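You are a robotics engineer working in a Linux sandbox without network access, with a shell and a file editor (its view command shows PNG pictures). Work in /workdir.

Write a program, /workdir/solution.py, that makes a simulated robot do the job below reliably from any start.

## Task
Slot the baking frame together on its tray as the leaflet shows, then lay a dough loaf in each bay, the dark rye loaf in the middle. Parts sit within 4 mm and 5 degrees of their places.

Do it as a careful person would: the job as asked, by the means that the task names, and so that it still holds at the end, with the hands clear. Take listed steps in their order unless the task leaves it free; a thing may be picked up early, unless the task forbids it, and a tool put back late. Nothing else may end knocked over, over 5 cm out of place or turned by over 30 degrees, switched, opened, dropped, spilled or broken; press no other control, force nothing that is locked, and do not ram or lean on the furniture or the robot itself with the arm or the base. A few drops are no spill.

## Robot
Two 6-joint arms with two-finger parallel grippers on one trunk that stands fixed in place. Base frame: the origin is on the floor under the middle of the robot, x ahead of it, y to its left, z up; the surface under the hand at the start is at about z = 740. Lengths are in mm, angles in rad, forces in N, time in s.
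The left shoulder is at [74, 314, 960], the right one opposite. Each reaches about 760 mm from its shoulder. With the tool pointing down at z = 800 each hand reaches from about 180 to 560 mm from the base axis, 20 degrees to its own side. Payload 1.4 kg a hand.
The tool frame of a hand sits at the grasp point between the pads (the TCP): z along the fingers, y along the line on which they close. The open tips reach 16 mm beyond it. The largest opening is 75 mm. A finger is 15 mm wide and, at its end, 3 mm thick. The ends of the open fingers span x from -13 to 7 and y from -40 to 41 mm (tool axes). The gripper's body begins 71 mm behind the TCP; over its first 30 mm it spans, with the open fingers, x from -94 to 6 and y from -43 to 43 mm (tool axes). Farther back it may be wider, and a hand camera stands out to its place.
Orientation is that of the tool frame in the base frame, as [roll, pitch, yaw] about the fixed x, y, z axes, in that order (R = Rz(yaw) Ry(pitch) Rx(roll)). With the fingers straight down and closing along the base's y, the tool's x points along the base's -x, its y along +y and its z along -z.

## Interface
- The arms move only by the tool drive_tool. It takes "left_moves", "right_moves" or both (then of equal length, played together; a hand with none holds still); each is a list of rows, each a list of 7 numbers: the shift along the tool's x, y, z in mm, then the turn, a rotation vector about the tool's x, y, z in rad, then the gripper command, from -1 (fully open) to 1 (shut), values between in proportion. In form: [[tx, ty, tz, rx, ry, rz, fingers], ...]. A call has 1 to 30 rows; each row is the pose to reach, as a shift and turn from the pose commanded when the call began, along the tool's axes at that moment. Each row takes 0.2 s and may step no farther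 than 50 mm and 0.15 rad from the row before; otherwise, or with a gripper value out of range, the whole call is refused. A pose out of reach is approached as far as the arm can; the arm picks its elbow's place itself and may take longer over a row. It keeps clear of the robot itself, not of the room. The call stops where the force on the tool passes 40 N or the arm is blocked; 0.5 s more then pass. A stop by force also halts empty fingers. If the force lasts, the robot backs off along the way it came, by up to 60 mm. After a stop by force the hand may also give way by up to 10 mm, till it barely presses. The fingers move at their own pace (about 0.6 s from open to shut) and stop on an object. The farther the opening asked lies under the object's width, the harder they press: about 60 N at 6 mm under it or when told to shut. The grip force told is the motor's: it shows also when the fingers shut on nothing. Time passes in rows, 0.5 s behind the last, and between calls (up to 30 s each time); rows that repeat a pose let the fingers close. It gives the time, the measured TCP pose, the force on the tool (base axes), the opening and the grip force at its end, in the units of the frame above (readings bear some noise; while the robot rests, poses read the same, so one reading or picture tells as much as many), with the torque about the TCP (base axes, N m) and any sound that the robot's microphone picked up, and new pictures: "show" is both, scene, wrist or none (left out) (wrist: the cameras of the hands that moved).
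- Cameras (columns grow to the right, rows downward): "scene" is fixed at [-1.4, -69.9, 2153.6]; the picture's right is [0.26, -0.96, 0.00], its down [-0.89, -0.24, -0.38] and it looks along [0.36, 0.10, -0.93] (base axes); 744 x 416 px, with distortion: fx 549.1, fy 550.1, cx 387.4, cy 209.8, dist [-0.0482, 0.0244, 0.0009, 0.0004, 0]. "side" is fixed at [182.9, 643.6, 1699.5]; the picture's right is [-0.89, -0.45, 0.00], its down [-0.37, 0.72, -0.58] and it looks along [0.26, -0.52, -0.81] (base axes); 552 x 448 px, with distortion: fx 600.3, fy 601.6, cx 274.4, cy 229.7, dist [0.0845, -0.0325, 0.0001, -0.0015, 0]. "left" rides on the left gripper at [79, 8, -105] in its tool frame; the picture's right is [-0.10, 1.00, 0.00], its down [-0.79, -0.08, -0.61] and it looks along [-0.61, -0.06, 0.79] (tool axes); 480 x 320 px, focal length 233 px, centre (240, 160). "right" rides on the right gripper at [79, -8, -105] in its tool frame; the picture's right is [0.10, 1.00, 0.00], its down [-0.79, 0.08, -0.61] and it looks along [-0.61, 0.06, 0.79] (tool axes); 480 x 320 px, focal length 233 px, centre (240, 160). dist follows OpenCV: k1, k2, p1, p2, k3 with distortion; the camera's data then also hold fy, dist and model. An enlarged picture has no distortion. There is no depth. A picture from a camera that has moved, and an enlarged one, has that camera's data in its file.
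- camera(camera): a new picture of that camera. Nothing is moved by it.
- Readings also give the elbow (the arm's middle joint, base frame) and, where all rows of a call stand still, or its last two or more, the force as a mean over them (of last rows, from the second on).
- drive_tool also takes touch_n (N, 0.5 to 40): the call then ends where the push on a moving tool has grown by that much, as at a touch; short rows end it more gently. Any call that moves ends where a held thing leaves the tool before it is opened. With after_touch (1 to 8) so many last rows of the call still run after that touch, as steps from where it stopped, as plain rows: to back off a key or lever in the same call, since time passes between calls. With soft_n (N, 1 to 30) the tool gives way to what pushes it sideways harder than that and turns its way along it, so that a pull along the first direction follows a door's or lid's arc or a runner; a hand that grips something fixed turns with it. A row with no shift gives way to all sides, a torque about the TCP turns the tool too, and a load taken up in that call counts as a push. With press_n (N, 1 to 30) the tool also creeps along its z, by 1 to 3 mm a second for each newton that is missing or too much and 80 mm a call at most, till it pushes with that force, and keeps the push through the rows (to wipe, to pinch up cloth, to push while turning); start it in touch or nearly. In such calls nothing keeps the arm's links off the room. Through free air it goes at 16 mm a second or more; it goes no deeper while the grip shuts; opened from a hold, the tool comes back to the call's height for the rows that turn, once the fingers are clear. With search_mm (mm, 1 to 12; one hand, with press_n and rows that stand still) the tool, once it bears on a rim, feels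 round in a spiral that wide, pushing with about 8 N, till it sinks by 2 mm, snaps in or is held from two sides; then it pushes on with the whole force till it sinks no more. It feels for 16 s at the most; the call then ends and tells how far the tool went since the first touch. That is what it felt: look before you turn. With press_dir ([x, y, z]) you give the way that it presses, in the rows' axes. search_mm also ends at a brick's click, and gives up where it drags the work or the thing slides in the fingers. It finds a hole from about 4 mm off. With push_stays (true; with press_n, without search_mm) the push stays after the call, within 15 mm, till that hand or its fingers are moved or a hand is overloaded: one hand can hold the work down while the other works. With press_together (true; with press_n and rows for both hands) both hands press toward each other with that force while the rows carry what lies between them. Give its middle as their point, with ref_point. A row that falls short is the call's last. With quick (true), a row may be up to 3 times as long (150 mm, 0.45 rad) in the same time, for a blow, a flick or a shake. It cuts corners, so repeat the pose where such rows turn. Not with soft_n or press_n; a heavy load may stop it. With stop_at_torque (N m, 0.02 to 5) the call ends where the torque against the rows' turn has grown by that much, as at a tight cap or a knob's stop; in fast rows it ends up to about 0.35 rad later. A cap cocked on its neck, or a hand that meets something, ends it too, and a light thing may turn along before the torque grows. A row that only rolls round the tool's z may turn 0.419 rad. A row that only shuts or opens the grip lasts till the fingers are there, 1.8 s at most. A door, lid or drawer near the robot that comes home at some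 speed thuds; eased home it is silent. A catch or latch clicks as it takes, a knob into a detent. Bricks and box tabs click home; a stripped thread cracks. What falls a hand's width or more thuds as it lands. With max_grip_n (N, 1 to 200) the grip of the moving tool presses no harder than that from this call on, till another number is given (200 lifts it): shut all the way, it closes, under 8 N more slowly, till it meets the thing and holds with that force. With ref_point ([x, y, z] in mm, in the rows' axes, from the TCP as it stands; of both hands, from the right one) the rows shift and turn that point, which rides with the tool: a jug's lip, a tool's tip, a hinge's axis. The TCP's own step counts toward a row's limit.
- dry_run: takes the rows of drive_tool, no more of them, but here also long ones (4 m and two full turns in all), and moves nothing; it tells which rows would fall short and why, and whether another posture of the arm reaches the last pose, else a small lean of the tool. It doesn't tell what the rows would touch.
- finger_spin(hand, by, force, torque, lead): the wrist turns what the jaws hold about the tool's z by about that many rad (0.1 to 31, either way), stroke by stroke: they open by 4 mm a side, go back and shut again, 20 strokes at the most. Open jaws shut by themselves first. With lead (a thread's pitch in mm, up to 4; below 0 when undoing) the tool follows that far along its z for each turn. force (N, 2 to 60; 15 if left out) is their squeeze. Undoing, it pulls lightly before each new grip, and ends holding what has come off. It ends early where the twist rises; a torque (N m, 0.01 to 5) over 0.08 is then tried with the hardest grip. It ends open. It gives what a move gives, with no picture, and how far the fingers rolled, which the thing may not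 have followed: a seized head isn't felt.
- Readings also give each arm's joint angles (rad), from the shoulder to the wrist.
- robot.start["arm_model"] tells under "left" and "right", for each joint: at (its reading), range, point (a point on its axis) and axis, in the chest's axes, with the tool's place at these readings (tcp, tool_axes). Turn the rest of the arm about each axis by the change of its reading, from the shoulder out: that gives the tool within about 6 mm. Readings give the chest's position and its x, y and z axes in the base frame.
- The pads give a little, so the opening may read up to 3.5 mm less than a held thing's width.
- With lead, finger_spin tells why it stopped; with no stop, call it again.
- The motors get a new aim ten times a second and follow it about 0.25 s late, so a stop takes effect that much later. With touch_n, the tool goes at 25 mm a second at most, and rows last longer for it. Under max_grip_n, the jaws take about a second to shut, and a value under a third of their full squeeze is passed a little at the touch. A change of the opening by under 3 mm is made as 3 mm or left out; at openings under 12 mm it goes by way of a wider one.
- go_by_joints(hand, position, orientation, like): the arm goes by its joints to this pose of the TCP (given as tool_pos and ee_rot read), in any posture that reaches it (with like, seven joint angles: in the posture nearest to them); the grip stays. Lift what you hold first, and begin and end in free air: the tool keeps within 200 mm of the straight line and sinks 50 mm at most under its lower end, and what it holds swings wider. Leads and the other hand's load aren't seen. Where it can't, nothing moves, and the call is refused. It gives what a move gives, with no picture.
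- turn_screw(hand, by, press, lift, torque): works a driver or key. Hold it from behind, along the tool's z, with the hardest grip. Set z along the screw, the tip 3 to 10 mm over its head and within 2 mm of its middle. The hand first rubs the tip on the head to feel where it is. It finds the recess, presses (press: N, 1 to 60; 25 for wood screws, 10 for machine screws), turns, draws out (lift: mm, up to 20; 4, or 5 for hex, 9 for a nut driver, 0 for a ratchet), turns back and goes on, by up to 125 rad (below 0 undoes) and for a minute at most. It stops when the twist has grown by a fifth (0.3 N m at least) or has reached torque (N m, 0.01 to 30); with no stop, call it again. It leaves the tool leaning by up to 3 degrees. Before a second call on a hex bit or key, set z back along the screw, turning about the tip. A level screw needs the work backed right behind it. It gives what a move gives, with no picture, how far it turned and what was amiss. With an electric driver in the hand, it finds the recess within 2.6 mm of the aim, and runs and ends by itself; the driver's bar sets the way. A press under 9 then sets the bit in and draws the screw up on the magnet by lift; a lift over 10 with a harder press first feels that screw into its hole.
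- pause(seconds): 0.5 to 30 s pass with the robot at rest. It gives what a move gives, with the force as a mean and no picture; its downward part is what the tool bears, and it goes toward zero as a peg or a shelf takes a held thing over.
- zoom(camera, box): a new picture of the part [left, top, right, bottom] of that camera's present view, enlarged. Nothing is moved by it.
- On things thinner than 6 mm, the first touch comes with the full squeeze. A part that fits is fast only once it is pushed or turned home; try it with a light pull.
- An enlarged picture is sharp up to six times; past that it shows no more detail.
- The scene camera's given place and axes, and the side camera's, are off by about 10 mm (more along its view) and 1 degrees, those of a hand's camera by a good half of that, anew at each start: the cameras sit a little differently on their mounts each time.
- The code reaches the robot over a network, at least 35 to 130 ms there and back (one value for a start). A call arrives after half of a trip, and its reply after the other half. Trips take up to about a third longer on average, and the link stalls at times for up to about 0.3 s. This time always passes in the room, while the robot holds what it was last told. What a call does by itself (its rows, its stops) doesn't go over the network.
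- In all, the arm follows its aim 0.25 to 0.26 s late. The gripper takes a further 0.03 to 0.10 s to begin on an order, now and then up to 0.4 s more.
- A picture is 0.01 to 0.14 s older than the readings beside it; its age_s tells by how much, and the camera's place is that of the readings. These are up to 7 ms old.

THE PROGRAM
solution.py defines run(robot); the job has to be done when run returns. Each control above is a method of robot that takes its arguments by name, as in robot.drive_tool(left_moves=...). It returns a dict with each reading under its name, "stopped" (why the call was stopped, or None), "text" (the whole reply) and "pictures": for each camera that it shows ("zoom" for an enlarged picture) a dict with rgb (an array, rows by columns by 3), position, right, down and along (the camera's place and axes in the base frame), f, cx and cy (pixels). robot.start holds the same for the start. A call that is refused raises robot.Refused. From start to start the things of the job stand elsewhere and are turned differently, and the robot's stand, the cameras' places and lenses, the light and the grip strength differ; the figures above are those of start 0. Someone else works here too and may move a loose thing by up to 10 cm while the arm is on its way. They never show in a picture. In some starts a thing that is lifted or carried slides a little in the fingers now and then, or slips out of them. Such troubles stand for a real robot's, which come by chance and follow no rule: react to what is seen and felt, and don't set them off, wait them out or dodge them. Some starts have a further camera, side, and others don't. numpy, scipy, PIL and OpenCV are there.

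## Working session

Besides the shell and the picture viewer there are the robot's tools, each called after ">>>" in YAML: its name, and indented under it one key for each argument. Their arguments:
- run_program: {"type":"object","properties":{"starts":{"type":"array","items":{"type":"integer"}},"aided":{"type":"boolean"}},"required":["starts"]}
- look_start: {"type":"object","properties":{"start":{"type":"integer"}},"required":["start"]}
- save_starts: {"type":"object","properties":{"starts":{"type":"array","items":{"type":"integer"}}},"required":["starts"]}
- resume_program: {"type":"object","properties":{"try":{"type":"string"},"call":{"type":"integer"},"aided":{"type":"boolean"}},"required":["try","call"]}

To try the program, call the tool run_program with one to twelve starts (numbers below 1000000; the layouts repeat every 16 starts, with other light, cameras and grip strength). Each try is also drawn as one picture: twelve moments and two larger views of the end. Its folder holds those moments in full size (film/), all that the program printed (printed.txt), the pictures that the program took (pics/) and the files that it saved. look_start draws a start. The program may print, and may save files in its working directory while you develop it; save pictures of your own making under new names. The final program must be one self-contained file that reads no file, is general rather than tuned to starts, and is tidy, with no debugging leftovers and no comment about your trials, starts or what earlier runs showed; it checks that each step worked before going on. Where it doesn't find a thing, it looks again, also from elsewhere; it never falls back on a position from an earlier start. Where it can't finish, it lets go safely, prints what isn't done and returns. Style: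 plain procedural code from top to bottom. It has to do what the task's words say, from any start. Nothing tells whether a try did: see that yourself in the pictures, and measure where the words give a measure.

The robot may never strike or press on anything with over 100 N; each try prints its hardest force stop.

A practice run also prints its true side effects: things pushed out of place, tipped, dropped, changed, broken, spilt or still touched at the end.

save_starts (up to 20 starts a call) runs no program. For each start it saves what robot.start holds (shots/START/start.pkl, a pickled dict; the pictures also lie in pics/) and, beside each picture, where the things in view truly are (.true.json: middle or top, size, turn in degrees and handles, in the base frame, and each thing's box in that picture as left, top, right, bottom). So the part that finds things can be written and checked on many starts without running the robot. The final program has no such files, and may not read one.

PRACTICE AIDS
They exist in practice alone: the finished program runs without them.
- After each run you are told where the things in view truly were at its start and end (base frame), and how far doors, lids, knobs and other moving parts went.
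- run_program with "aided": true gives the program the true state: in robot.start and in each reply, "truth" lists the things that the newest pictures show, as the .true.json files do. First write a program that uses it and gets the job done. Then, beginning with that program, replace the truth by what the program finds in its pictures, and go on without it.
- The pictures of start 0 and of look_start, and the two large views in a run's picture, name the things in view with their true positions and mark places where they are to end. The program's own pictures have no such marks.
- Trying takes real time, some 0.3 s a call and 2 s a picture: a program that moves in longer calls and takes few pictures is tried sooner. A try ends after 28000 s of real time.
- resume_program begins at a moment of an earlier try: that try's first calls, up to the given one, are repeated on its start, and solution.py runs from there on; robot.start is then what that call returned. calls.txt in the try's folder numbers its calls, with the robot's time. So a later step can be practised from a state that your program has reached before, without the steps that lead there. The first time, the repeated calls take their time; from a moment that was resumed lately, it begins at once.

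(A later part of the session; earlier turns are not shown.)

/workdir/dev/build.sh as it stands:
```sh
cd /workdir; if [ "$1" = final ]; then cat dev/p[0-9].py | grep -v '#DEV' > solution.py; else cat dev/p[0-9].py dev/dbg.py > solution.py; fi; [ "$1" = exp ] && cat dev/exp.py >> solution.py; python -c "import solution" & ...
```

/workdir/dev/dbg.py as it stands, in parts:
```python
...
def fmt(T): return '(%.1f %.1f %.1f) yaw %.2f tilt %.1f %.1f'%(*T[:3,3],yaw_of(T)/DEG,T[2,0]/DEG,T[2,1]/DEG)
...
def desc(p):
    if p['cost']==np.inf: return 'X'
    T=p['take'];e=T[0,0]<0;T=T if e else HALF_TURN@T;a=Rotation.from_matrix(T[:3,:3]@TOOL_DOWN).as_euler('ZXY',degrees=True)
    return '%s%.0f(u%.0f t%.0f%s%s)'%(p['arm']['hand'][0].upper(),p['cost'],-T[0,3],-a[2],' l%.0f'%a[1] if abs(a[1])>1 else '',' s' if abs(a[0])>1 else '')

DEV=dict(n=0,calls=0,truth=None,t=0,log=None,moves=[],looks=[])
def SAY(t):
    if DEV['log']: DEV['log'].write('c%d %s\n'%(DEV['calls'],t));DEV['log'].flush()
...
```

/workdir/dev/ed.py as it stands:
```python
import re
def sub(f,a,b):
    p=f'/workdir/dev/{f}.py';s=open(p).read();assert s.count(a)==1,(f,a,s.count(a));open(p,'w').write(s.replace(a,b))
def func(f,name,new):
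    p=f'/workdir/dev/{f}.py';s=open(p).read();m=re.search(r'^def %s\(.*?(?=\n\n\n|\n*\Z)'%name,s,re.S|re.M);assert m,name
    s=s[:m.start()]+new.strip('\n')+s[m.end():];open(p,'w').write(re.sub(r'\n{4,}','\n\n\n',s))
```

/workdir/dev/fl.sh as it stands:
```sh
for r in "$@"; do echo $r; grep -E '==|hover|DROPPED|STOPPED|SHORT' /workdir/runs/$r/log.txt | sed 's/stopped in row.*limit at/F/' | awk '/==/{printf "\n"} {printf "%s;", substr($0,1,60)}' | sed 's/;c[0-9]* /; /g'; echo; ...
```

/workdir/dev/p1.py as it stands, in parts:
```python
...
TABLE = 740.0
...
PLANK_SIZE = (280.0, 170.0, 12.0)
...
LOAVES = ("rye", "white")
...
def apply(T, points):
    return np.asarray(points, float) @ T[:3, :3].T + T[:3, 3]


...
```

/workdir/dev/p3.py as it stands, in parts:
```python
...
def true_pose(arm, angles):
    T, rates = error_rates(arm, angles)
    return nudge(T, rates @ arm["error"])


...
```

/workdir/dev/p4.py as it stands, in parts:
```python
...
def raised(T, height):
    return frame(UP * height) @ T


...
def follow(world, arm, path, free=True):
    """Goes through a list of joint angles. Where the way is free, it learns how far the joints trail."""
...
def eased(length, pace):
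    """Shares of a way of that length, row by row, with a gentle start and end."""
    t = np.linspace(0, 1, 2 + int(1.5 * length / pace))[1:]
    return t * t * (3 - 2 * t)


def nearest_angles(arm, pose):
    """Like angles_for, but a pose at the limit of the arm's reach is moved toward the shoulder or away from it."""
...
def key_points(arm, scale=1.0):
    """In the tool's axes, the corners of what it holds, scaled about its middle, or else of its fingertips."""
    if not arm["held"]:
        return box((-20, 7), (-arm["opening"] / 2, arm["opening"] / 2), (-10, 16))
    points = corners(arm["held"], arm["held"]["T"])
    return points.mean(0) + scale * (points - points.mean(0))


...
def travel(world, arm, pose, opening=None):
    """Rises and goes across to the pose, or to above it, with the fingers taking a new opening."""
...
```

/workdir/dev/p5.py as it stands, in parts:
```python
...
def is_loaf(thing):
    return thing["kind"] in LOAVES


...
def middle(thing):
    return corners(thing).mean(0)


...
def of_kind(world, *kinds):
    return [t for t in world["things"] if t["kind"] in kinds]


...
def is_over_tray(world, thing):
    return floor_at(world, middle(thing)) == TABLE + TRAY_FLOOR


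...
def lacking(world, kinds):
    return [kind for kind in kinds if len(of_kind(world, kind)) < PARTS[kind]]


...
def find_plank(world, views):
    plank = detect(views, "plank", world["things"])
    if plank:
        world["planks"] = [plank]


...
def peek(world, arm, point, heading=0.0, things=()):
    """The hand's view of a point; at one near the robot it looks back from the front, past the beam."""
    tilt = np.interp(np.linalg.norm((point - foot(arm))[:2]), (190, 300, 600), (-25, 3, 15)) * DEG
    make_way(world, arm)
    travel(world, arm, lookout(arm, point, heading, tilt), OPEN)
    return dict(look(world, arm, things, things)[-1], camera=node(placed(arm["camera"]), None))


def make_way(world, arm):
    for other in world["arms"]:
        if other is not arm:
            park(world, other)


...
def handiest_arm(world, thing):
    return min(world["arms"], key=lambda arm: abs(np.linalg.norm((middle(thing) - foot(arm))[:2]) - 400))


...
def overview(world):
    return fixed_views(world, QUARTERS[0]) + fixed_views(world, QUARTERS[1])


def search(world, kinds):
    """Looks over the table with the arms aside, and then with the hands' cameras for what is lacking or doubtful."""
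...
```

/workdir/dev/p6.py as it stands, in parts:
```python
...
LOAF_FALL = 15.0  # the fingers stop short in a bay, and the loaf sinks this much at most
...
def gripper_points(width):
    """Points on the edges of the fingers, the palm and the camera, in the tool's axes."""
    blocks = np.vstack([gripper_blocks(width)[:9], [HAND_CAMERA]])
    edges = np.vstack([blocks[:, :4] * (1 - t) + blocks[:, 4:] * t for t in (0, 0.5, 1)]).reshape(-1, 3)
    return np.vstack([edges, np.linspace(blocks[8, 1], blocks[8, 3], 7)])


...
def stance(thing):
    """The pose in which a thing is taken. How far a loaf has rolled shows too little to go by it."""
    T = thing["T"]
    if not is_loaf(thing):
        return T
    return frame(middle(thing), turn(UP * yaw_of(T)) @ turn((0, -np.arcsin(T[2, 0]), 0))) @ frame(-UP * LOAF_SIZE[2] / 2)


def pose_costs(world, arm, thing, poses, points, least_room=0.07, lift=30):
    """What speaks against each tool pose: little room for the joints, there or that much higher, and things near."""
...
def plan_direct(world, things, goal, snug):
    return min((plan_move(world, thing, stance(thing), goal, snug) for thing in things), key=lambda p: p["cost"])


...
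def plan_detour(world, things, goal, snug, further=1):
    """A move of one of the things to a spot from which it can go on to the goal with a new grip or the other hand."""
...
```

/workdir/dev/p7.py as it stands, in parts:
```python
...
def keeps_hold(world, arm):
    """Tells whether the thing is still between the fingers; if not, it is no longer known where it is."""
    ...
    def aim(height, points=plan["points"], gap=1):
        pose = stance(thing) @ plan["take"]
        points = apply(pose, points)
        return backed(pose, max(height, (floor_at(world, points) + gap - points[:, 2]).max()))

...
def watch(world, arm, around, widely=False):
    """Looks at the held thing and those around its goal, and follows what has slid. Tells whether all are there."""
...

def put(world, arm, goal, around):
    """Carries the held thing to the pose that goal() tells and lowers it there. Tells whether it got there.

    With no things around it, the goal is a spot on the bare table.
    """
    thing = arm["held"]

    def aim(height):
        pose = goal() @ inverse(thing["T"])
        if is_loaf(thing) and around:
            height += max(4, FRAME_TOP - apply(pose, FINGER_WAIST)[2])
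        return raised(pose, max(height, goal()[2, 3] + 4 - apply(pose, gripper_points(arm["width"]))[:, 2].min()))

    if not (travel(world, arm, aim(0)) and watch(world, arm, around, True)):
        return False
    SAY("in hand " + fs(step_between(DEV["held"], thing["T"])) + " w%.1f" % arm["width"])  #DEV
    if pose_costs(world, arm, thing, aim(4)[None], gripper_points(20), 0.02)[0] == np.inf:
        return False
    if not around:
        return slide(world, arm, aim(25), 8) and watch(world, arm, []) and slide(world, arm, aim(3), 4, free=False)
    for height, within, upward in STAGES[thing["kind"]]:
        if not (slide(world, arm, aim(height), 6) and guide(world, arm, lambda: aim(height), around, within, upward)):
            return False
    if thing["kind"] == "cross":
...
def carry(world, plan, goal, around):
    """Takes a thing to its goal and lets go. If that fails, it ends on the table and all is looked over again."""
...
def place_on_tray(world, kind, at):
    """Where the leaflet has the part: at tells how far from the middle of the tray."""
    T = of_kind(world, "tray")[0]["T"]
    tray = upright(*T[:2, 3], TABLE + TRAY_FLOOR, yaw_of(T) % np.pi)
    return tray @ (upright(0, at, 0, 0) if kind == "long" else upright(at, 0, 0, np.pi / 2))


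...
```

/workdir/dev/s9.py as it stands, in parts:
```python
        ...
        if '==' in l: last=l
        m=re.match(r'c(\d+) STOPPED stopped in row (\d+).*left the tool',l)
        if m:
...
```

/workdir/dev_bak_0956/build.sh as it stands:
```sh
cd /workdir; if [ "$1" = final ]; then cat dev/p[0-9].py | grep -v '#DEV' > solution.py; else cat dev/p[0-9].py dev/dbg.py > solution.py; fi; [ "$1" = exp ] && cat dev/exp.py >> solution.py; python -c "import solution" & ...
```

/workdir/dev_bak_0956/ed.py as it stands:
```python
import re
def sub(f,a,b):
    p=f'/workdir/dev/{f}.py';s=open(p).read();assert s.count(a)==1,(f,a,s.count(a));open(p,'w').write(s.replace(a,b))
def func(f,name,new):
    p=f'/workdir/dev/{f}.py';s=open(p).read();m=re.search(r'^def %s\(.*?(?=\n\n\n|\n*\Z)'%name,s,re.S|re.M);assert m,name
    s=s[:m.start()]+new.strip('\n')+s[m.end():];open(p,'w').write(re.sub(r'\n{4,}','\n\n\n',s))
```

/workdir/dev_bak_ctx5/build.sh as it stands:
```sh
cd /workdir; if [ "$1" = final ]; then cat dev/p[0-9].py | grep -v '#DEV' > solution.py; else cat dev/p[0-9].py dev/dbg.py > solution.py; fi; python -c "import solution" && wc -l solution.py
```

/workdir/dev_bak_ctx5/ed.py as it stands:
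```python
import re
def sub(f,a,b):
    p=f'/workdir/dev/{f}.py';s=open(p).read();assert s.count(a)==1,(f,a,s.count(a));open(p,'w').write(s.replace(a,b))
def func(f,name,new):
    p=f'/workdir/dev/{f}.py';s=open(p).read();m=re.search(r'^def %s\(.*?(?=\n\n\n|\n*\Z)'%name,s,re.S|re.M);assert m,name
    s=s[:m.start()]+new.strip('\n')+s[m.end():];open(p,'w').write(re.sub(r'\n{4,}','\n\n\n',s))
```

View /tmp/a.png

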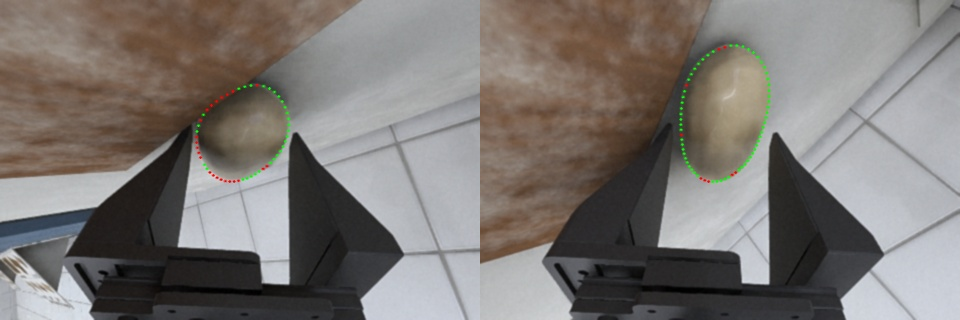

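```bash
cd /workdir && python - <<'EOF'
exec(open('dev/ed.py').read())
sub('p7','def put(world, arm, goal, around):','''def skim(world, arm, pose):
    """Carries a loaf to above the pose just clear of the plank, so that it can't fall far. Tells whether it did."""
    first, last = arm["angles"], nearest_angles(arm, pose)[0]
    load = key_points(arm)
    poses = [true_pose(arm, first + share * (last - first)) for share in eased(250 * abs(last - first).max(), 28)]
    poses = np.array([raised(T, TABLE + PLANK_SIZE[2] + 14 - apply(T, load)[:, 2].min()) for T in poses])
    points = np.vstack([gripper_points(arm["width"]), *np.linspace(load[:4], load[4:], 7)])
    cost = pose_costs(world, arm, arm["held"], poses, points, 0.02, 0).max()
    SAY("skim %.1f" % cost)  #DEV
    if cost > 5:
        return False
    lift = [raised(poses[0], (1 - share) * (arm["tool"]["T"] - poses[0])[2, 3]) for share in eased(25, 10)]
    return follow(world, arm, [nearest_angles(arm, T)[0] for T in [*lift, *poses]], free=False)


def put(world, arm, goal, around):''')
sub('p7','''    if not (travel(world, arm, aim(0)) and watch(world, arm, around, True)):
        return False
''','''    skimmed = is_loaf(thing) and not around and skim(world, arm, aim(0))
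    if not ((skimmed or (keeps_hold(world, arm) and travel(world, arm, aim(0)))) and watch(world, arm, around, True)):
        return False
''')
EOF
cat > dev/exp.py <<'EOF'
# experiment: only the detours of far loaves, farthest first
def assemble(world):
    for n in range(4):
        if lacking(world,LOAVES): search(world,('tray','white','rye'))
        goal=raised(place_on_tray(world,'rye',0),LOAF_FALL)
        costs=[plan_direct(world,[t],goal,True)['cost'] for t in of_kind(world,*LOAVES)]
        SAY('== costs %s'%np.round(costs))
        if max(costs)<=18: return
        thing=of_kind(world,*LOAVES)[int(np.argmax(costs))]
        make_way(world,None);find_plank(world,overview(world));peek(world,handiest_arm(world,thing),middle(thing),0,[thing])
        d=plan_detour(world,[thing],goal,False)
        SAY("== detour %s %s" % (desc(d), fmt(d.get("spot", goal))))
        if d['cost']==np.inf: return
        carry(world,d,lambda:d['spot'],[])
EOF
sh dev/build.sh exp; grep -n "floured\|dough" -o runs/*_start*/printed.txt | head -1; python - <<'EOF'
import json,glob
for s in range(16):
    f=glob.glob('/workdir/shots/%d/pics/*scene*.true.json'%s)
    if not f: print(s,'none');continue
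    d=json.load(open(f[0]));d=d if isinstance(d,list) else d.get('things',d)
    print(s,[(t['name'][0],[round(v) for v in t['middle']],round(t.get('turn',t.get('turn_deg',0)))) for t in d if 'loaf' in t['name']])
EOF
```

```text
2340 solution.py
runs/003_start0/printed.txt:2:doughTraceback (most recent call last):
  File "<stdin>", line 6, in <module>
KeyError: 'middle'
```

```bash
cd /workdir && python - <<'EOF'
import json,glob
f=glob.glob('/workdir/shots/2/pics/*scene*.true.json')
d=json.load(open(f[0]));d=d if isinstance(d,list) else d.get('things',d)
print([t for t in d if 'loaf' in t['name']][0])
EOF
```

```text
{'name': 'rye dough loaf', 'centre': [411.0, -290.0, 771.0], 'size': [98.0, 52.0, 38.0], 'yaw': 58.0, 'tilt': 0, 'foot_top_z': [752.0, 790.0], 'box': [464, 180, 502, 201]}
```

>>> run_program:
  starts: [178]
  aided: true

```text
start 178: the program ran to its end; ended at 99 s after 44 calls; force stops 0; side effects: none; picture: runs/036_start178/film.png
truly, at the start (base frame, mm): frame baking tray middle [434.0, 6.0, 748.0], turned -87.0 degrees; long frame side middle [586.0, -40.0, 767.0], turned -96.0 degrees; long frame side middle [665.0, -44.0, 767.0], turned -77.0 degrees; frame cross board middle [525.0, 231.0, 767.0], turned -11.0 degrees; frame cross board middle [493.0, 283.0, 767.0], turned 6.0 degrees; frame cross board middle [489.0, 346.0, 767.0], turned -7.0 degrees; frame cross board middle [490.0, 427.0, 767.0], turned -22.0 degrees; rye dough loaf middle [411.0, -290.0, 771.0], turned 58.0 degrees; white dough loaf middle [530.0, -312.0, 771.0], turned -92.0 degrees; white dough loaf middle [712.0, -313.0, 759.0], turned 133.0 degrees; floured loaf board middle [530.0, -312.0, 746.0], turned -87.0 degrees
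truly, at the end (base frame, mm): frame baking tray middle [434.0, 6.0, 748.0], turned -87.0 degrees; long frame side middle [586.0, -40.0, 767.0], turned -96.0 degrees; long frame side middle [665.0, -44.0, 767.0], turned -77.0 degrees; frame cross board middle [525.0, 231.0, 767.0], turned -11.0 degrees; frame cross board middle [493.0, 283.0, 767.0], turned 6.0 degrees; frame cross board middle [489.0, 346.0, 767.0], turned -7.0 degrees; frame cross board middle [490.0, 427.0, 767.0], turned -22.0 degrees; rye dough loaf middle [411.0, -290.0, 771.0], turned 58.0 degrees; white dough loaf middle [530.0, -312.0, 771.0], turned -92.0 degrees; white dough loaf middle [712.0, -313.0, 759.0], turned 133.0 degrees
Not in place: the long side -64 mm from the tray's middle; the long side +64 mm from the tray's middle; the cross board -132 mm from the tray's middle; the cross board -44 mm from the tray's middle; the cross board +44 mm from the tray's middle; the cross board +132 mm from the tray's middle; the white loaf +88 mm from the tray's middle; the rye loaf +0 mm from the tray's middle; the white loaf -88 mm from the tray's middle.
calls 44 real 96
```

```bash
cd /workdir && grep -v "  look" runs/036_start178/log.txt | cut -c1-150 | tail; python - <<'EOF'
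import json,glob
for s in range(16):
    f=glob.glob('/workdir/shots/%d/pics/*scene*.true.json'%s)
    d=json.load(open(f[0]));d=d if isinstance(d,list) else d.get('things',d)
    print(s,[(t['name'][0],[round(v) for v in t['centre']],round(t['yaw'])) for t in d if 'loaf' in t['name']])
EOF
```

```text
c6 found cross 0.78 0.91 (513.5 230.1 740.0) yaw 169.82 tilt 0.0 0.0
c6 found cross 0.67 0.90 (479.1 283.2 740.0) yaw 6.47 tilt 0.0 0.0
c6 found cross 0.63 0.90 (474.5 428.9 740.0) yaw 158.10 tilt 0.0 0.0
c6 found cross 0.63 0.89 (474.5 346.9 740.0) yaw 173.71 tilt 0.0 0.0
c8 found rye 0.86 0.58 (397.6 -290.6 746.3) yaw 69.83 tilt 0.2 0.8
c8 found white 1.23 0.84 (521.0 -313.1 747.3) yaw 90.13 tilt 2.8 3.0
c8 found white 1.10 0.83 (699.0 -312.0 744.3) yaw 134.56 tilt 2.9 -0.4
c34 == costs [ 1.  1. inf]
c43 == detour X (420.5 4.6 759.0) yaw -176.85 tilt 0.0 0.0
c44 FINAL l(inf inf inf) l(inf inf inf) c(inf inf inf) c(inf inf inf) c(inf inf inf) c(inf inf inf) w(inf inf inf) r(inf inf inf) w(inf inf inf)
0 [('r', [386, -242, 771], -83), ('w', [543, -290, 771], 139), ('w', [703, -278, 759], 150), ('f', [515, -283, 746], -86)]
1 [('r', [285, -390, 765], 112), ('w', [482, -369, 771], -120), ('w', [626, -378, 765], 159), ('f', [454, -412, 746], -82)]
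2 [('r', [411, -290, 771], 58), ('w', [530, -312, 771], -92), ('w', [712, -313, 759], 133), ('f', [530, -312, 746], -87)]
3 [('r', [297, -505, 767], 124), ('w', [416, -407, 771], 71), ('w', [594, -387, 768], -34), ('f', [446, -435, 746], -84)]
4 [('r', [249, -459, 766], 13), ('w', [354, -340, 771], -85), ('w', [466, -346, 771], 139), ('f', [354, -340, 746], -80)]
5 [('r', [273, -378, 771], -68), ('w', [367, -387, 771], -60), ('w', [538, -321, 771], 61), ('f', [408, -358, 746], -72)]
6 [('r', [354, -498, 771], 105), ('w', [469, -427, 771], -77), ('w', [635, -387, 759], -76), ('f', [469, -427, 746], -72)]
7 [('r', [313, -433, 765], -123), ('w', [486, -382, 771], -95), ('w', [582, -447, 771], -79), ('f', [486, -382, 746], -90)]
8 [('r', [258, -139, 759], 81), ('w', [470, -231, 771], 62), ('w', [576, -321, 771], 127), ('f', [461, -301, 746], -95)]
9 [('r', [433, -232, 771], -126), ('w', [661, -195, 771], 7), ('w', [680, -320, 771], 17), ('f', [559, -260, 746], -98)]
10 [('r', [286, -309, 771], 141), ('w', [419, -330, 771], 13), ('w', [482, -445, 771], 102), ('f', [398, -379, 746], -88)]
11 [('r', [162, -447, 759], 2), ('w', [309, -290, 766], -174), ('w', [447, -437, 771], 55), ('f', [344, -388, 746], -83)]
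12 [('r', [392, -478, 765], -80), ('w', [456, -341, 771], -77), ('w', [694, -362, 767], -107), ('f', [541, -398, 746], -84)]
13 [('r', [259, -450, 766], -11), ('w', [222, -350, 759], -87), ('w', [526, -433, 771], 142), ('f', [435, -460, 746], -109)]
14 [('r', [369, -354, 771], 107), ('w', [454, -293, 771], -96), ('w', [615, -287, 766], -131), ('f', [454, -293, 746], -91)]
15 [('r', [314, -384, 759], -92), ('w', [577, -395, 771], 114), ('w', [691, -371, 759], 166), ('f', [508, -417, 746], -82)]
```

```bash
cd /workdir && cat > dev/exp.py <<'EOF'
# experiment: only the detours of far loaves
def assemble(world):
    if lacking(world,LOAVES): search(world,('tray','white','rye'))
    far=lambda: max(of_kind(world,*LOAVES),key=lambda t:middle(t)[0]-999*is_over_tray(world,t))
    home=stance(far())
    for at in (110,20):
        things=[t for t in of_kind(world,*LOAVES) if t is not far() and not is_over_tray(world,t)]
        if not things: break
        g=place_on_tray(world,'rye',at);p=plan_direct(world,things,g,False)
        SAY('== clear '+desc(p))
        if p['cost']<np.inf: carry(world,p,lambda:g,[])
    for n in range(2):
        goal=raised(place_on_tray(world,'rye',-88),LOAF_FALL);thing=far()
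        make_way(world,None);find_plank(world,overview(world));peek(world,handiest_arm(world,thing),middle(thing),0,[thing])
        if n==0: home=stance(thing)
        d=plan_detour(world,[thing],goal,False)
        SAY("== detour %s %s from %s" % (desc(d), fmt(d.get("spot", goal)),fmt(thing['T'])))
        if d['cost']==np.inf: return
        carry(world,d,lambda:d['spot'],[])
        if n: return
        p=plan_direct(world,[far()],home,False)
        SAY('== back '+desc(p))
        if p['cost']==np.inf: return
        carry(world,p,lambda:home,[])
def report(world): pass
EOF
sh dev/build.sh exp
```

```text
2351 solution.py
```

>>> run_program:
  starts: [178,172,143,176,185,194]
  aided: true

```text
start 178: the program ran to its end; ended at 252 s after 130 calls; force stops 0; side effects: none; picture: runs/037_start178/film.png
truly, at the start (base frame, mm): frame baking tray middle [434.0, 6.0, 748.0], turned -87.0 degrees; long frame side middle [586.0, -40.0, 767.0], turned -96.0 degrees; long frame side middle [665.0, -44.0, 767.0], turned -77.0 degrees; frame cross board middle [525.0, 231.0, 767.0], turned -11.0 degrees; frame cross board middle [493.0, 283.0, 767.0], turned 6.0 degrees; frame cross board middle [489.0, 346.0, 767.0], turned -7.0 degrees; frame cross board middle [490.0, 427.0, 767.0], turned -22.0 degrees; rye dough loaf middle [411.0, -290.0, 771.0], turned 58.0 degrees; white dough loaf middle [530.0, -312.0, 771.0], turned -92.0 degrees; white dough loaf middle [712.0, -313.0, 759.0], turned 133.0 degrees; floured loaf board middle [530.0, -312.0, 746.0], turned -87.0 degrees
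truly, at the end (base frame, mm): frame baking tray middle [434.0, 6.0, 748.0], turned -87.0 degrees; long frame side middle [586.0, -40.0, 767.0], turned -96.0 degrees; long frame side middle [665.0, -44.0, 767.0], turned -77.0 degrees; frame cross board middle [525.0, 231.0, 767.0], turned -11.0 degrees; frame cross board middle [493.0, 283.0, 767.0], turned 6.0 degrees; frame cross board middle [489.0, 346.0, 767.0], turned -7.0 degrees; frame cross board middle [490.0, 427.0, 767.0], turned -22.0 degrees; rye dough loaf middle [430.0, 121.0, 763.0], turned -6.0 degrees; white dough loaf middle [538.0, -310.0, 771.0], turned -93.0 degrees; white dough loaf middle [462.0, -318.0, 771.0], turned 92.0 degrees
calls 130 real 294

start 172: the program ran to its end; ended at 426 s after 224 calls; force stops 0; side effects: none; picture: runs/037_start172/film.png
truly, at the start (base frame, mm): frame baking tray middle [478.0, -84.0, 748.0], turned -97.0 degrees; long frame side middle [646.0, -115.0, 767.0], turned -95.0 degrees; long frame side middle [690.0, -92.0, 767.0], turned -90.0 degrees; frame cross board middle [544.0, 129.0, 767.0], turned -2.0 degrees; frame cross board middle [565.0, 177.0, 767.0], turned 2.0 degrees; frame cross board middle [604.0, 248.0, 767.0], turned -5.0 degrees; frame cross board middle [513.0, 339.0, 767.0], turned 25.0 degrees; rye dough loaf middle [392.0, -478.0, 765.0], turned -80.0 degrees; white dough loaf middle [456.0, -342.0, 771.0], turned -77.0 degrees; white dough loaf middle [694.0, -362.0, 767.0], turned -107.0 degrees; floured loaf board middle [541.0, -398.0, 746.0], turned -84.0 degrees
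truly, at the end (base frame, mm): frame baking tray middle [478.0, -84.0, 748.0], turned -97.0 degrees; long frame side middle [646.0, -115.0, 767.0], turned -95.0 degrees; long frame side middle [690.0, -92.0, 767.0], turned -90.0 degrees; frame cross board middle [544.0, 129.0, 767.0], turned -2.0 degrees; frame cross board middle [565.0, 177.0, 767.0], turned 2.0 degrees; frame cross board middle [604.0, 248.0, 767.0], turned -5.0 degrees; frame cross board middle [513.0, 339.0, 767.0], turned 25.0 degrees; rye dough loaf middle [486.0, -57.0, 763.0], turned -3.0 degrees; white dough loaf middle [491.0, 25.0, 763.0], turned -3.0 degrees; white dough loaf middle [546.0, -389.0, 771.0], turned -89.0 degrees; floured loaf board middle [541.0, -398.0, 746.0], turned -84.0 degrees
calls 224 real 474

start 143: the program ran to its end; ended at 320 s after 189 calls; force stops 0; side effects: none; picture: runs/037_start143/film.png
truly, at the start (base frame, mm): frame baking tray middle [430.0, -109.0, 748.0], turned 73.0 degrees; long frame side middle [597.0, -112.0, 767.0], turned -90.0 degrees; long frame side middle [649.0, -72.0, 767.0], turned -94.0 degrees; frame cross board middle [508.0, 132.0, 767.0], turned 3.0 degrees; frame cross board middle [495.0, 188.0, 767.0], turned -9.0 degrees; frame cross board middle [511.0, 250.0, 767.0], turned -7.0 degrees; frame cross board middle [512.0, 322.0, 767.0], turned 7.0 degrees; rye dough loaf middle [314.0, -384.0, 759.0], turned -92.0 degrees; white dough loaf middle [577.0, -395.0, 771.0], turned 114.0 degrees; white dough loaf middle [691.0, -371.0, 759.0], turned 166.0 degrees; floured loaf board middle [508.0, -417.0, 746.0], turned -82.0 degrees
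truly, at the end (base frame, mm): frame baking tray middle [430.0, -109.0, 748.0], turned 73.0 degrees; long frame side middle [597.0, -112.0, 767.0], turned -90.0 degrees; long frame side middle [649.0, -72.0, 767.0], turned -94.0 degrees; frame cross board middle [508.0, 132.0, 767.0], turned 3.0 degrees; frame cross board middle [495.0, 188.0, 767.0], turned -9.0 degrees; frame cross board middle [511.0, 250.0, 767.0], turned -7.0 degrees; frame cross board middle [512.0, 322.0, 767.0], turned 7.0 degrees; rye dough loaf middle [463.0, -3.0, 763.0], turned -17.0 degrees; white dough loaf middle [434.0, -88.0, 763.0], turned 163.0 degrees; white dough loaf middle [537.0, -397.0, 771.0], turned 159.0 degrees; floured loaf board middle [508.0, -417.0, 746.0], turned -82.0 degrees
calls 189 real 366

start 176: the program ran to its end; ended at 333 s after 192 calls; force stops 0; side effects: none; picture: runs/037_start176/film.png
truly, at the start (base frame, mm): frame baking tray middle [451.0, 9.0, 748.0], turned -95.0 degrees; long frame side middle [605.0, 35.0, 767.0], turned -92.0 degrees; long frame side middle [651.0, 74.0, 767.0], turned -88.0 degrees; frame cross board middle [465.0, 236.0, 767.0], turned 2.0 degrees; frame cross board middle [426.0, 304.0, 767.0], turned 0.0 degrees; frame cross board middle [476.0, 346.0, 767.0], turned 4.0 degrees; frame cross board middle [486.0, 422.0, 767.0], turned 18.0 degrees; rye dough loaf middle [386.0, -242.0, 771.0], turned -83.0 degrees; white dough loaf middle [543.0, -290.0, 771.0], turned 139.0 degrees; white dough loaf middle [703.0, -278.0, 759.0], turned 150.0 degrees; floured loaf board middle [515.0, -283.0, 746.0], turned -86.0 degrees
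truly, at the end (base frame, mm): frame baking tray middle [451.0, 9.0, 748.0], turned -95.0 degrees; long frame side middle [605.0, 35.0, 767.0], turned -92.0 degrees; long frame side middle [651.0, 74.0, 767.0], turned -88.0 degrees; frame cross board middle [465.0, 236.0, 767.0], turned 2.0 degrees; frame cross board middle [426.0, 304.0, 767.0], turned 0.0 degrees; frame cross board middle [476.0, 346.0, 767.0], turned 4.0 degrees; frame cross board middle [486.0, 422.0, 767.0], turned 18.0 degrees; rye dough loaf middle [453.0, 28.0, 763.0], turned -5.0 degrees; white dough loaf middle [460.0, 116.0, 763.0], turned 173.0 degrees; white dough loaf middle [560.0, -291.0, 771.0], turned 177.0 degrees
calls 192 real 381

start 185: the program ran to its end; ended at 356 s after 197 calls; force stops 0; side effects: none; picture: runs/037_start185/film.png
truly, at the start (base frame, mm): frame baking tray middle [492.0, 57.0, 748.0], turned -101.0 degrees; long frame side middle [659.0, 72.0, 767.0], turned -90.0 degrees; long frame side middle [704.0, 71.0, 767.0], turned -92.0 degrees; frame cross board middle [480.0, 270.0, 767.0], turned 0.0 degrees; frame cross board middle [557.0, 330.0, 767.0], turned -13.0 degrees; frame cross board middle [550.0, 382.0, 767.0], turned 3.0 degrees; frame cross board middle [469.0, 433.0, 767.0], turned 9.0 degrees; rye dough loaf middle [433.0, -232.0, 771.0], turned -126.0 degrees; white dough loaf middle [661.0, -195.0, 771.0], turned 7.0 degrees; white dough loaf middle [680.0, -320.0, 771.0], turned 17.0 degrees; floured loaf board middle [559.0, -260.0, 746.0], turned -98.0 degrees
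truly, at the end (base frame, mm): frame baking tray middle [492.0, 57.0, 748.0], turned -101.0 degrees; long frame side middle [659.0, 72.0, 767.0], turned -90.0 degrees; long frame side middle [704.0, 71.0, 767.0], turned -92.0 degrees; frame cross board middle [480.0, 270.0, 767.0], turned 0.0 degrees; frame cross board middle [557.0, 330.0, 767.0], turned -13.0 degrees; frame cross board middle [550.0, 382.0, 767.0], turned 3.0 degrees; frame cross board middle [469.0, 433.0, 767.0], turned 9.0 degrees; rye dough loaf middle [516.0, 167.0, 763.0], turned -7.0 degrees; white dough loaf middle [495.0, 76.0, 763.0], turned -11.0 degrees; white dough loaf middle [565.0, -296.0, 771.0], turned -21.0 degrees
calls 197 real 385

start 194: the program ran to its end; ended at 322 s after 158 calls; force stops 0; side effects: none; picture: runs/037_start194/film.png
truly, at the start (base frame, mm): frame baking tray middle [434.0, 6.0, 748.0], turned -87.0 degrees; long frame side middle [586.0, -40.0, 767.0], turned -96.0 degrees; long frame side middle [665.0, -44.0, 767.0], turned -77.0 degrees; frame cross board middle [525.0, 231.0, 767.0], turned -11.0 degrees; frame cross board middle [493.0, 283.0, 767.0], turned 6.0 degrees; frame cross board middle [489.0, 346.0, 767.0], turned -7.0 degrees; frame cross board middle [490.0, 427.0, 767.0], turned -22.0 degrees; rye dough loaf middle [411.0, -290.0, 771.0], turned 58.0 degrees; white dough loaf middle [530.0, -312.0, 771.0], turned -92.0 degrees; white dough loaf middle [712.0, -313.0, 759.0], turned 133.0 degrees; floured loaf board middle [530.0, -312.0, 746.0], turned -87.0 degrees
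truly, at the end (base frame, mm): frame baking tray middle [434.0, 6.0, 748.0], turned -87.0 degrees; long frame side middle [586.0, -40.0, 767.0], turned -96.0 degrees; long frame side middle [665.0, -44.0, 767.0], turned -77.0 degrees; frame cross board middle [525.0, 231.0, 767.0], turned -11.0 degrees; frame cross board middle [493.0, 283.0, 767.0], turned 6.0 degrees; frame cross board middle [489.0, 346.0, 767.0], turned -7.0 degrees; frame cross board middle [490.0, 427.0, 767.0], turned -22.0 degrees; rye dough loaf middle [427.0, 116.0, 763.0], turned 0.0 degrees; white dough loaf middle [433.0, 29.0, 763.0], turned 180.0 degrees; white dough loaf middle [773.0, -325.0, 759.0], turned -173.0 degrees
calls 158 real 381
```

```bash
cd /workdir; for s in 178 172 143 176 185 194; do echo "#### $s"; grep -v "  look\|^c[0-9] found\|^c1[0-9] found" runs/037_start$s/log.txt | sed 's/ tilt [-0-9.]* [-0-9.]*//g; s/^c[0-9]* //; s/stopped in //; s/(right hand).*//' | tr '\n' ';' | sed 's/;==/\n==/g' | cut -c1-330; echo; done
```

```text
#### 178
== clear R3(u9 t32);grip miss 1.0;skim 0.2;in hand [0.2 0.1 -0.5 | -0.02 -2.56 1.31] w42.9;left at [-1.9 -4.5 0.0 | 0.00 0.00 -7.77]
== clear R1(u6 t16);grip miss 1.2;skim 0.7;STOPPED row 9 ;DROPPED width 18.5;SEARCH;found white 1.22 0.84 (528.4 -311.6 746.5) yaw 89.12;examined white 201/201 (525.2 -311.4 752.2) yaw 86.99;hover -0.8
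== detour R19(u10 t39 l18) (450.0 -320.0 752.0) yaw 90.00 from (699.0 -315.4 739.6) yaw 134.55;grip miss 2.8;skim inf;in hand [-7.5 -0.8 -3.1 | 0.11 7.87 -5.31] w43.8;left at [-1.1 -2.4 -0.6 | -1.25 4.27 0.64]
== back X;

#### 172
== clear R2(u8 t24);grip miss 1.1;skim 0.0;in hand [1.3 -0.1 -4.8 | 0.01 0.81 -1.85] w46.6;left at [-1.0 0.9 -0.0 | -0.00 0.00 4.28]
== clear R0(u5 t8);grip miss 1.6;skim 0.0;in hand [-1.3 -0.1 -4.1 | 0.02 -1.33 -0.36] w45.2;left at [-5.8 -6.6 -0.0 | -0.00 0.00 2.54]
== detour R25(u-5 t-8 l24) (540.0 -410.0 752.0) yaw 67.50 from (675.8 -376.6 747.1) yaw 72.76;grip miss 5.2;tucked [-1.1 3.8 3.6 | -0.59 -0.12 0.30];skim 3.9;STOPPED row 10 ;DROPPED width 16.3;SEARCH;found white 1.09 0.83 (694.9 -393.1 745.8) yaw 81.67;examined white 173/176 (696.6 -395.2 739.0) yaw 81.71;hover -1.6
== back R25(u3 t8 l-30);grip miss 2.5;tucked [-1.6 -5.3 2.4 | 1.03 -0.36 0.15];skim 3.0;STOPPED row 6 ;DROPPED width 16.0;SEARCH;found white 1.05 0.83 (710.2 -394.2 745.0) yaw 79.76;examined white 171/171 (711.9 -395.7 738.9) yaw 78.73;hover -1.6
== detour R22(u0 t-0 l36) (540.0 -410.0 752.0) yaw 112.50 from (712.0 -394.6 738.6) yaw 79.64;grip miss 2.9;tucked [-2.1 2.3 6.6 | -0.11 -0.44 -0.02];skim 1.1;in hand [0.2 2.4 6.1 | -1.28 32.59 -27.48] w42.8;PUT FAILED;skim inf;in hand [-0.2 1.9 1.5 | -3.81 21.09 -25.53] w42.8;PUT FAILED;skim 4.0;in hand [-3.2 3.3 2.6 | -2.80 25

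#### 143
== clear R0(u5 t8);grip miss 1.6;skim 0.0;in hand [-0.9 -0.2 0.4 | 0.03 -0.61 -0.02] w43.7;left at [-1.2 -1.8 -0.0 | 0.00 0.00 0.44]
== clear R1(u6 t16);grip miss 1.9;skim 10.1;in hand [-0.5 -0.0 2.3 | 0.01 0.20 -0.70] w43.3;left at [1.7 -1.4 -0.0 | 0.00 -0.00 -0.79]
== detour R5(u11 t39) (540.0 -410.0 752.0) yaw 157.50 from (692.8 -382.1 740.5) yaw 164.96;grip miss 1.7;skim 0.0;in hand [-0.5 -0.3 -0.6 | 0.13 -1.64 -1.28] w44.5;left at [1.2 -5.0 0.9 | 0.24 1.92 -5.06]
== back R4(u11 t39);grip miss 1.2;skim 0.0;in hand [4.7 0.1 -1.3 | -0.01 -1.91 -0.88] w42.9;left at [-0.9 -1.0 -0.5 | -0.47 -0.51 -0.14]
== detour R5(u11 t39) (540.0 -410.0 752.0) yaw 157.50 from (694.2 -382.9 739.0) yaw 164.95;grip miss 1.7;skim 0.0;in hand [0.6 -0.1 -2.6 | 0.01 -0.19 0.17] w43.3;left at [1.6 -0.8 -0.2 | 2.32 1.76 0.77];

#### 176
== clear R4(u11 t39);grip miss 2.1;skim 8.5;in hand [-2.7 -0.2 -1.1 | 0.04 -1.37 1.06] w43.8;left at [1.1 3.2 -0.0 | -0.00 -0.00 -1.43]
== clear R1(u6 t16);grip miss 1.5;skim 0.0;in hand [0.1 -0.2 0.1 | 0.03 -0.28 0.06] w43.6;left at [-0.4 1.4 -0.0 | -0.00 -0.00 -0.74]
== detour R7(u11 t45) (570.0 -290.0 752.0) yaw 0.00 from (711.7 -274.7 742.7) yaw 151.86;grip miss 1.9;skim 0.2;in hand [1.0 -0.5 -3.2 | 0.08 0.80 0.77] w43.4;left at [4.3 -1.7 2.2 | 1.76 -0.40 -6.36]
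== back R6(u11 t45);grip miss 1.5;skim 0.3;in hand [1.4 0.0 -3.5 | -0.00 -1.45 -0.44] w43.4;left at [-0.8 0.7 -1.1 | -1.38 -0.21 -0.26]
== detour R7(u11 t45) (570.0 -290.0 752.0) yaw 0.00 from (711.6 -276.6 742.8) yaw 151.59;grip miss 1.8;skim 0.1;in hand [2.3 -0.5 -3.1 | 0.07 -0.41 1.16] w45.4;left at [0.0 -0.3 2.0 | 1.65 -0.03 -1.90];

#### 185
== clear L18(u7 t32 l30);grip miss 1.7;tucked [-5.3 3.0 -6.4 | -0.17 0.01 -0.12];skim 1.4;in hand [5.7 -4.6 -7.3 | 0.06 -3.52 -1.22] w44.3;left at [-1.6 -3.3 -0.0 | -0.00 0.00 4.11]
== clear R4(u11 t39);grip miss 2.2;skim inf;in hand [2.7 0.1 -0.9 | -0.02 0.57 -1.80] w46.2;left at [1.3 1.0 -0.0 | -0.00 0.00 -0.47]
== detour R5(u11 t39) (570.0 -290.0 752.0) yaw 157.50 from (684.6 -315.5 750.9) yaw 17.08;grip miss 1.7;skim 0.1;in hand [-1.7 0.1 -0.2 | -0.04 0.49 -0.30] w43.3;left at [-2.1 0.5 -0.8 | 2.35 1.61 1.33]
== back R4(u11 t39);grip miss 1.3;skim 0.2;in hand [-2.5 0.2 -3.8 | -0.09 1.24 -2.05] w43.5;left at [-1.0 -0.4 0.1 | -4.10 0.38 -0.47]
== detour R5(u11 t39) (570.0 -290.0 752.0) yaw 157.50 from (683.1 -313.6 751.4) yaw 17.87;grip miss 1.4;skim 0.0;in hand [-2.5 0.2 -2.1 | -0.04 0.59 -0.77] w44.7;left at [1.2 0.1 -0.7 | 2.19 1.60 1.85];

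#### 194
== clear R3(u9 t32);grip miss 1.9;skim 0.1;in hand [1.3 0.1 -3.6 | -0.04 1.99 2.26] w43.6;left at [0.2 1.3 0.0 | -0.00 -0.00 -2.88]
== clear R1(u6 t16);grip miss 1.3;skim 0.3;in hand [0.0 0.0 -0.4 | -0.02 0.46 1.75] w44.9;left at [-1.3 -1.7 0.0 | -0.00 -0.00 -2.67]
== detour R28(u9 t39 l24) (510.0 -350.0 752.0) yaw 135.00 from (711.4 -345.6 738.1) yaw 133.37;grip miss 1.4;tucked [-1.6 1.5 4.2 | 0.06 0.14 0.02];skim 1.0;in hand [1.7 -0.6 4.3 | 4.28 -57.38 14.81] w44.2;PUT FAILED;skim inf;in hand [0.1 -1.0 5.1 | 9.76 -65.35 7.45] w44.2;PUT FAILED;skim inf;stray white 73/174 -> 78/170 [-0.6 -
== back X;
```

```bash
cd /workdir; for d in runs/0*_start*; do s=${d##*start}; m=$((s%16)); if [ $m = 2 -o $m = 12 ] && [ -f $d/log.txt ]; then grep -v "  look" $d/log.txt | sed 's/ tilt [-0-9.]* [-0-9.]*//g; s/^c[0-9]* //; s/stopped in //; s/(right hand).*//' | tr '\n' ';' | sed 's/;==/\n==/g' | grep "^== detour R" | grep "752.0)" | sed 's/== detour//; s/ yaw [-0-9.]*//g' | cut -c1-175 | sed "s/^/${d#runs/} L$m/"; fi; done
```

```text
018_start66 L2 R12(u12 t45 l18) (510.0 -320.0 752.0);grip miss 1.8;in hand [-5.7 -0.2 -8.1 | 0.04 -4.02 -0.52] w44.2;left at [3.0 -2.9 0.4 | -5.07 0.04 -1.67]
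022_start108 L12 R15(u4 t-0 l-30) (570.0 -380.0 752.0);grip miss 2.4;STOPPED row 9 ;DROPPED width 16.0;SEARCH;found white 1.15 0.83 (710.4 -390.5 746.6);examined white 173/175 (706.4 -390.2 7
022_start108 L12 R12(u2 t-8 l30) (570.0 -380.0 752.0);grip miss 2.0;in hand [2.9 0.2 0.1 | 0.04 -4.96 -0.79] w40.3;left at [2.4 -1.5 1.5 | 13.78 -3.98 4.25]
025_start130 L2 R15(u12 t45 l18) (540.0 -290.0 752.0);grip miss 2.0;in hand [0.8 -0.2 -1.4 | 0.02 -10.99 0.15] w45.0;SHORT row 1 (row 1: the arm can't take that pose from this posture; short
027_start140 L12 R14(u5 t8 l-30) (540.0 -410.0 752.0);grip miss 0.9;in hand [-1.0 -0.9 -2.3 | -0.18 1.90 6.06] w39.3;left at [0.3 -4.1 -0.2 | 10.92 0.71 -6.24]
032_start172 L12 R13(u5 t8 l-30) (540.0 -380.0 752.0);grip miss 1.6;DROPPED width 0.7;SEARCH;found white 1.11 0.83 (693.5 -379.5 746.6);examined white 171/179 (694.6 -381.9 740.6);hover -0.3
032_start172 L12 R11(u5 t8 l36) (540.0 -410.0 752.0);grip miss 6.3;STOPPED row 5 ;DROPPED width 24.1;SEARCH;found white 1.08 0.83 (708.2 -379.9 746.4);examined white 175/175 (710.0 -382.0 739
032_start172 L12 R12(u5 t8 l-36) (540.0 -410.0 752.0);grip miss 2.2;STOPPED row 6 ;DROPPED width 15.6;SEARCH;found white 1.07 0.83 (717.9 -380.5 746.6);examined white 170/172 (720.1 -382.9 73
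032_start172 L12 R15(u8 t24 l36) (540.0 -410.0 752.0);grip miss 1.7;STOPPED row 5 ;DROPPED width 12.9;SEARCH;found white 1.09 0.83 (730.1 -382.3 745.4);examined white 169/169 (731.3 -384.1 74
032_start172 L12 R21(u5 t8 l-36) (540.0 -410.0 752.0);grip miss 3.3;DROPPED width 0.0;SEARCH;found white 1.10 0.83 (750.8 -380.5 747.2);examined white 165/166 (754.1 -382.8 739.9);hover -0.4
032_start172 L12 R28(u6 t16 l42) (540.0 -410.0 752.0);grip miss 1.5;DROPPED width 0.0;SEARCH;found white 1.08 0.83 (770.1 -381.0 746.5);examined white 159/160 (772.5 -383.4 739.6);hover -0.6
035_start178 L2 R17(u10 t39 l18) (510.0 -320.0 752.0);grip miss 2.4;STOPPED row 14 ;DROPPED width 16.7;SEARCH;found white 1.13 0.83 (697.4 -289.9 745.7);examined white 190/191 (701.5 -291.7 
035_start178 L2 R27(u4 t16 l36) (510.0 -290.0 752.0);grip miss 1.8;tucked [-3.1 1.4 6.6 | 0.06 -0.16 -0.25];STOPPED row 14 ;DROPPED width 15.4;SEARCH;found white 1.25 0.83 (760.2 -259.2 746.
037_start172 L12 R25(u-5 t-8 l24) (540.0 -410.0 752.0) from (675.8 -376.6 747.1);grip miss 5.2;tucked [-1.1 3.8 3.6 | -0.59 -0.12 0.30];skim 3.9;STOPPED row 10 ;DROPPED width 16.3;SEARCH;foun
037_start172 L12 R22(u0 t-0 l36) (540.0 -410.0 752.0) from (712.0 -394.6 738.6);grip miss 2.9;tucked [-2.1 2.3 6.6 | -0.11 -0.44 -0.02];skim 1.1;in hand [0.2 2.4 6.1 | -1.28 32.59 -27.48] w42
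037_start178 L2 R19(u10 t39 l18) (450.0 -320.0 752.0) from (699.0 -315.4 739.6);grip miss 2.8;skim inf;in hand [-7.5 -0.8 -3.1 | 0.11 7.87 -5.31] w43.8;left at [-1.1 -2.4 -0.6 | -1.25 4.27 0
037_start194 L2 R28(u9 t39 l24) (510.0 -350.0 752.0) from (711.4 -345.6 738.1);grip miss 1.4;tucked [-1.6 1.5 4.2 | 0.06 0.14 0.02];skim 1.0;in hand [1.7 -0.6 4.3 | 4.28 -57.38 14.81] w44.2;
```

```bash
cd /workdir && sed -n 1,219p dev/p1.py | grep -n -i -A16 "def loaf\|def gripper_blocks\|def finger" | head -90; grep -n "WEIGHT" dev/p*.py | head -3
```

```text
166:def loaf_shape(colour, p=2.5, q=2.3, belly=14.8):
167-    """A rounded loaf along x, with its origin under its middle; it is widest at the height of its belly."""
168-    around, up = np.meshgrid(np.arange(48) * np.pi / 24, np.linspace(-1.4, 1.4, 21))
169-    rays = np.stack([np.cos(around) * np.cos(up), np.sin(around) * np.cos(up), np.sin(up)], -1).reshape(-1, 3)
170-    x, y, z = abs(rays.T)
171-    x, y, z = rays.T / ((x ** p + y ** p) ** (q / p) + z ** q) ** (1 / q)
172-    length, width, height = LOAF_SIZE
173-    hull = np.stack([x * length / 2, y * width / 2, np.maximum(belly + z * np.where(z > 0, height - belly, 20), 0)], 1)
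174-    core = box((-34, 34), (-17, 17), (7, 29))
175-    return dict(hull=hull, blocks=core[None], colour=colour, size=np.array(LOAF_SIZE), trust=0.35, rough=1.3)
176-
177-
178-def outline_samples(line, eye, spacing=3.0):
179-    """Edge samples along a line that shows as an outline from the eye, with the thing on its left."""
180-    travel = np.r_[0, np.cumsum(np.linalg.norm(np.cross(np.diff(line, axis=0), unit(eye - line[1:])), axis=1))]
181-    stops = np.arange(spacing / 2, travel[-1] - 1, spacing)
182-    points, before, after = (np.stack([np.interp(stops + d, travel, c) for c in line.T], 1) for d in (0, -1, 1))
--
196:def finger_shape(side, camera_side):
197-    """The finger on one side of the tool's y, in the tool's axes from its pad. The camera's side carries a rack."""
198-    line = [(-43, 0.2, -36.1), (-8.3, 0.1, 15), (4.6, 0, 15.7), (5.7, 2.5, 15.4), (5.7, 7.4, -11.7), (6, 13.7, -27.3),
199-            (6.2, 23, -50)]
200-    if side == camera_side:
201-        line += [(3.8, 24.6, -57.3), (3.6, 24.9, -68.8), (-7.8, 25.4, -68.5)]
202-    else:
203-        line += [(7.1, 24.7, -61.8), (-13.9, 24.3, -62.1)]
204-    edges = outline_samples((np.array(line) * (1, side, 1))[::-side], np.array([79.0, -30.0 * side, -105.0]), 2.0)
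205-    return dict(edges=edges, blocks=np.zeros((0, 8, 3)), colour="dark")
206-
207-
208:def gripper_blocks(width):
209-    """Nine blocks that enclose the fingers and the palm, and one for the motor, in the tool's axes."""
210-    sections = [(16, -8, 2.5), (-12, -27, 7.5), (-27, -37, 14), (-50, -55, 23), (-71, -92, 26)]
211-    fingers = [[(6 if front else back, side * (width / 2 + thick * outer), z)
212-                for front in (0, 1) for outer in (0, 1) for z, back, thick in pair]
213-               for side in (-1, 1) for pair in zip(sections, sections[1:])]
214-    return np.array(fingers + [box((-94, 7), (-48, 48), (-101, -63)), box((-80, -8), (-36, 36), (-200, -101))])
215-
216-
217-SHAPES = {"long": board_shape("long"), "cross": board_shape("cross"), "tray": tray_shape(), "plank": plank_shape(),
218-          "white": loaf_shape("white"), "rye": loaf_shape("rye")}
219-HAND_CAMERA = box((62, 98), (-24, 24), (-124, -88))
dev/p1.py:28:WEIGHT = {"long": 1.15, "cross": 0.65, "rye": 1.2, "white": 1.2}
dev/p4.py:78:        command -= WEIGHT[arm["held"]["kind"]] * levers(apply(T, key_points(arm).mean(0)), points, axes) / STIFFNESS
```

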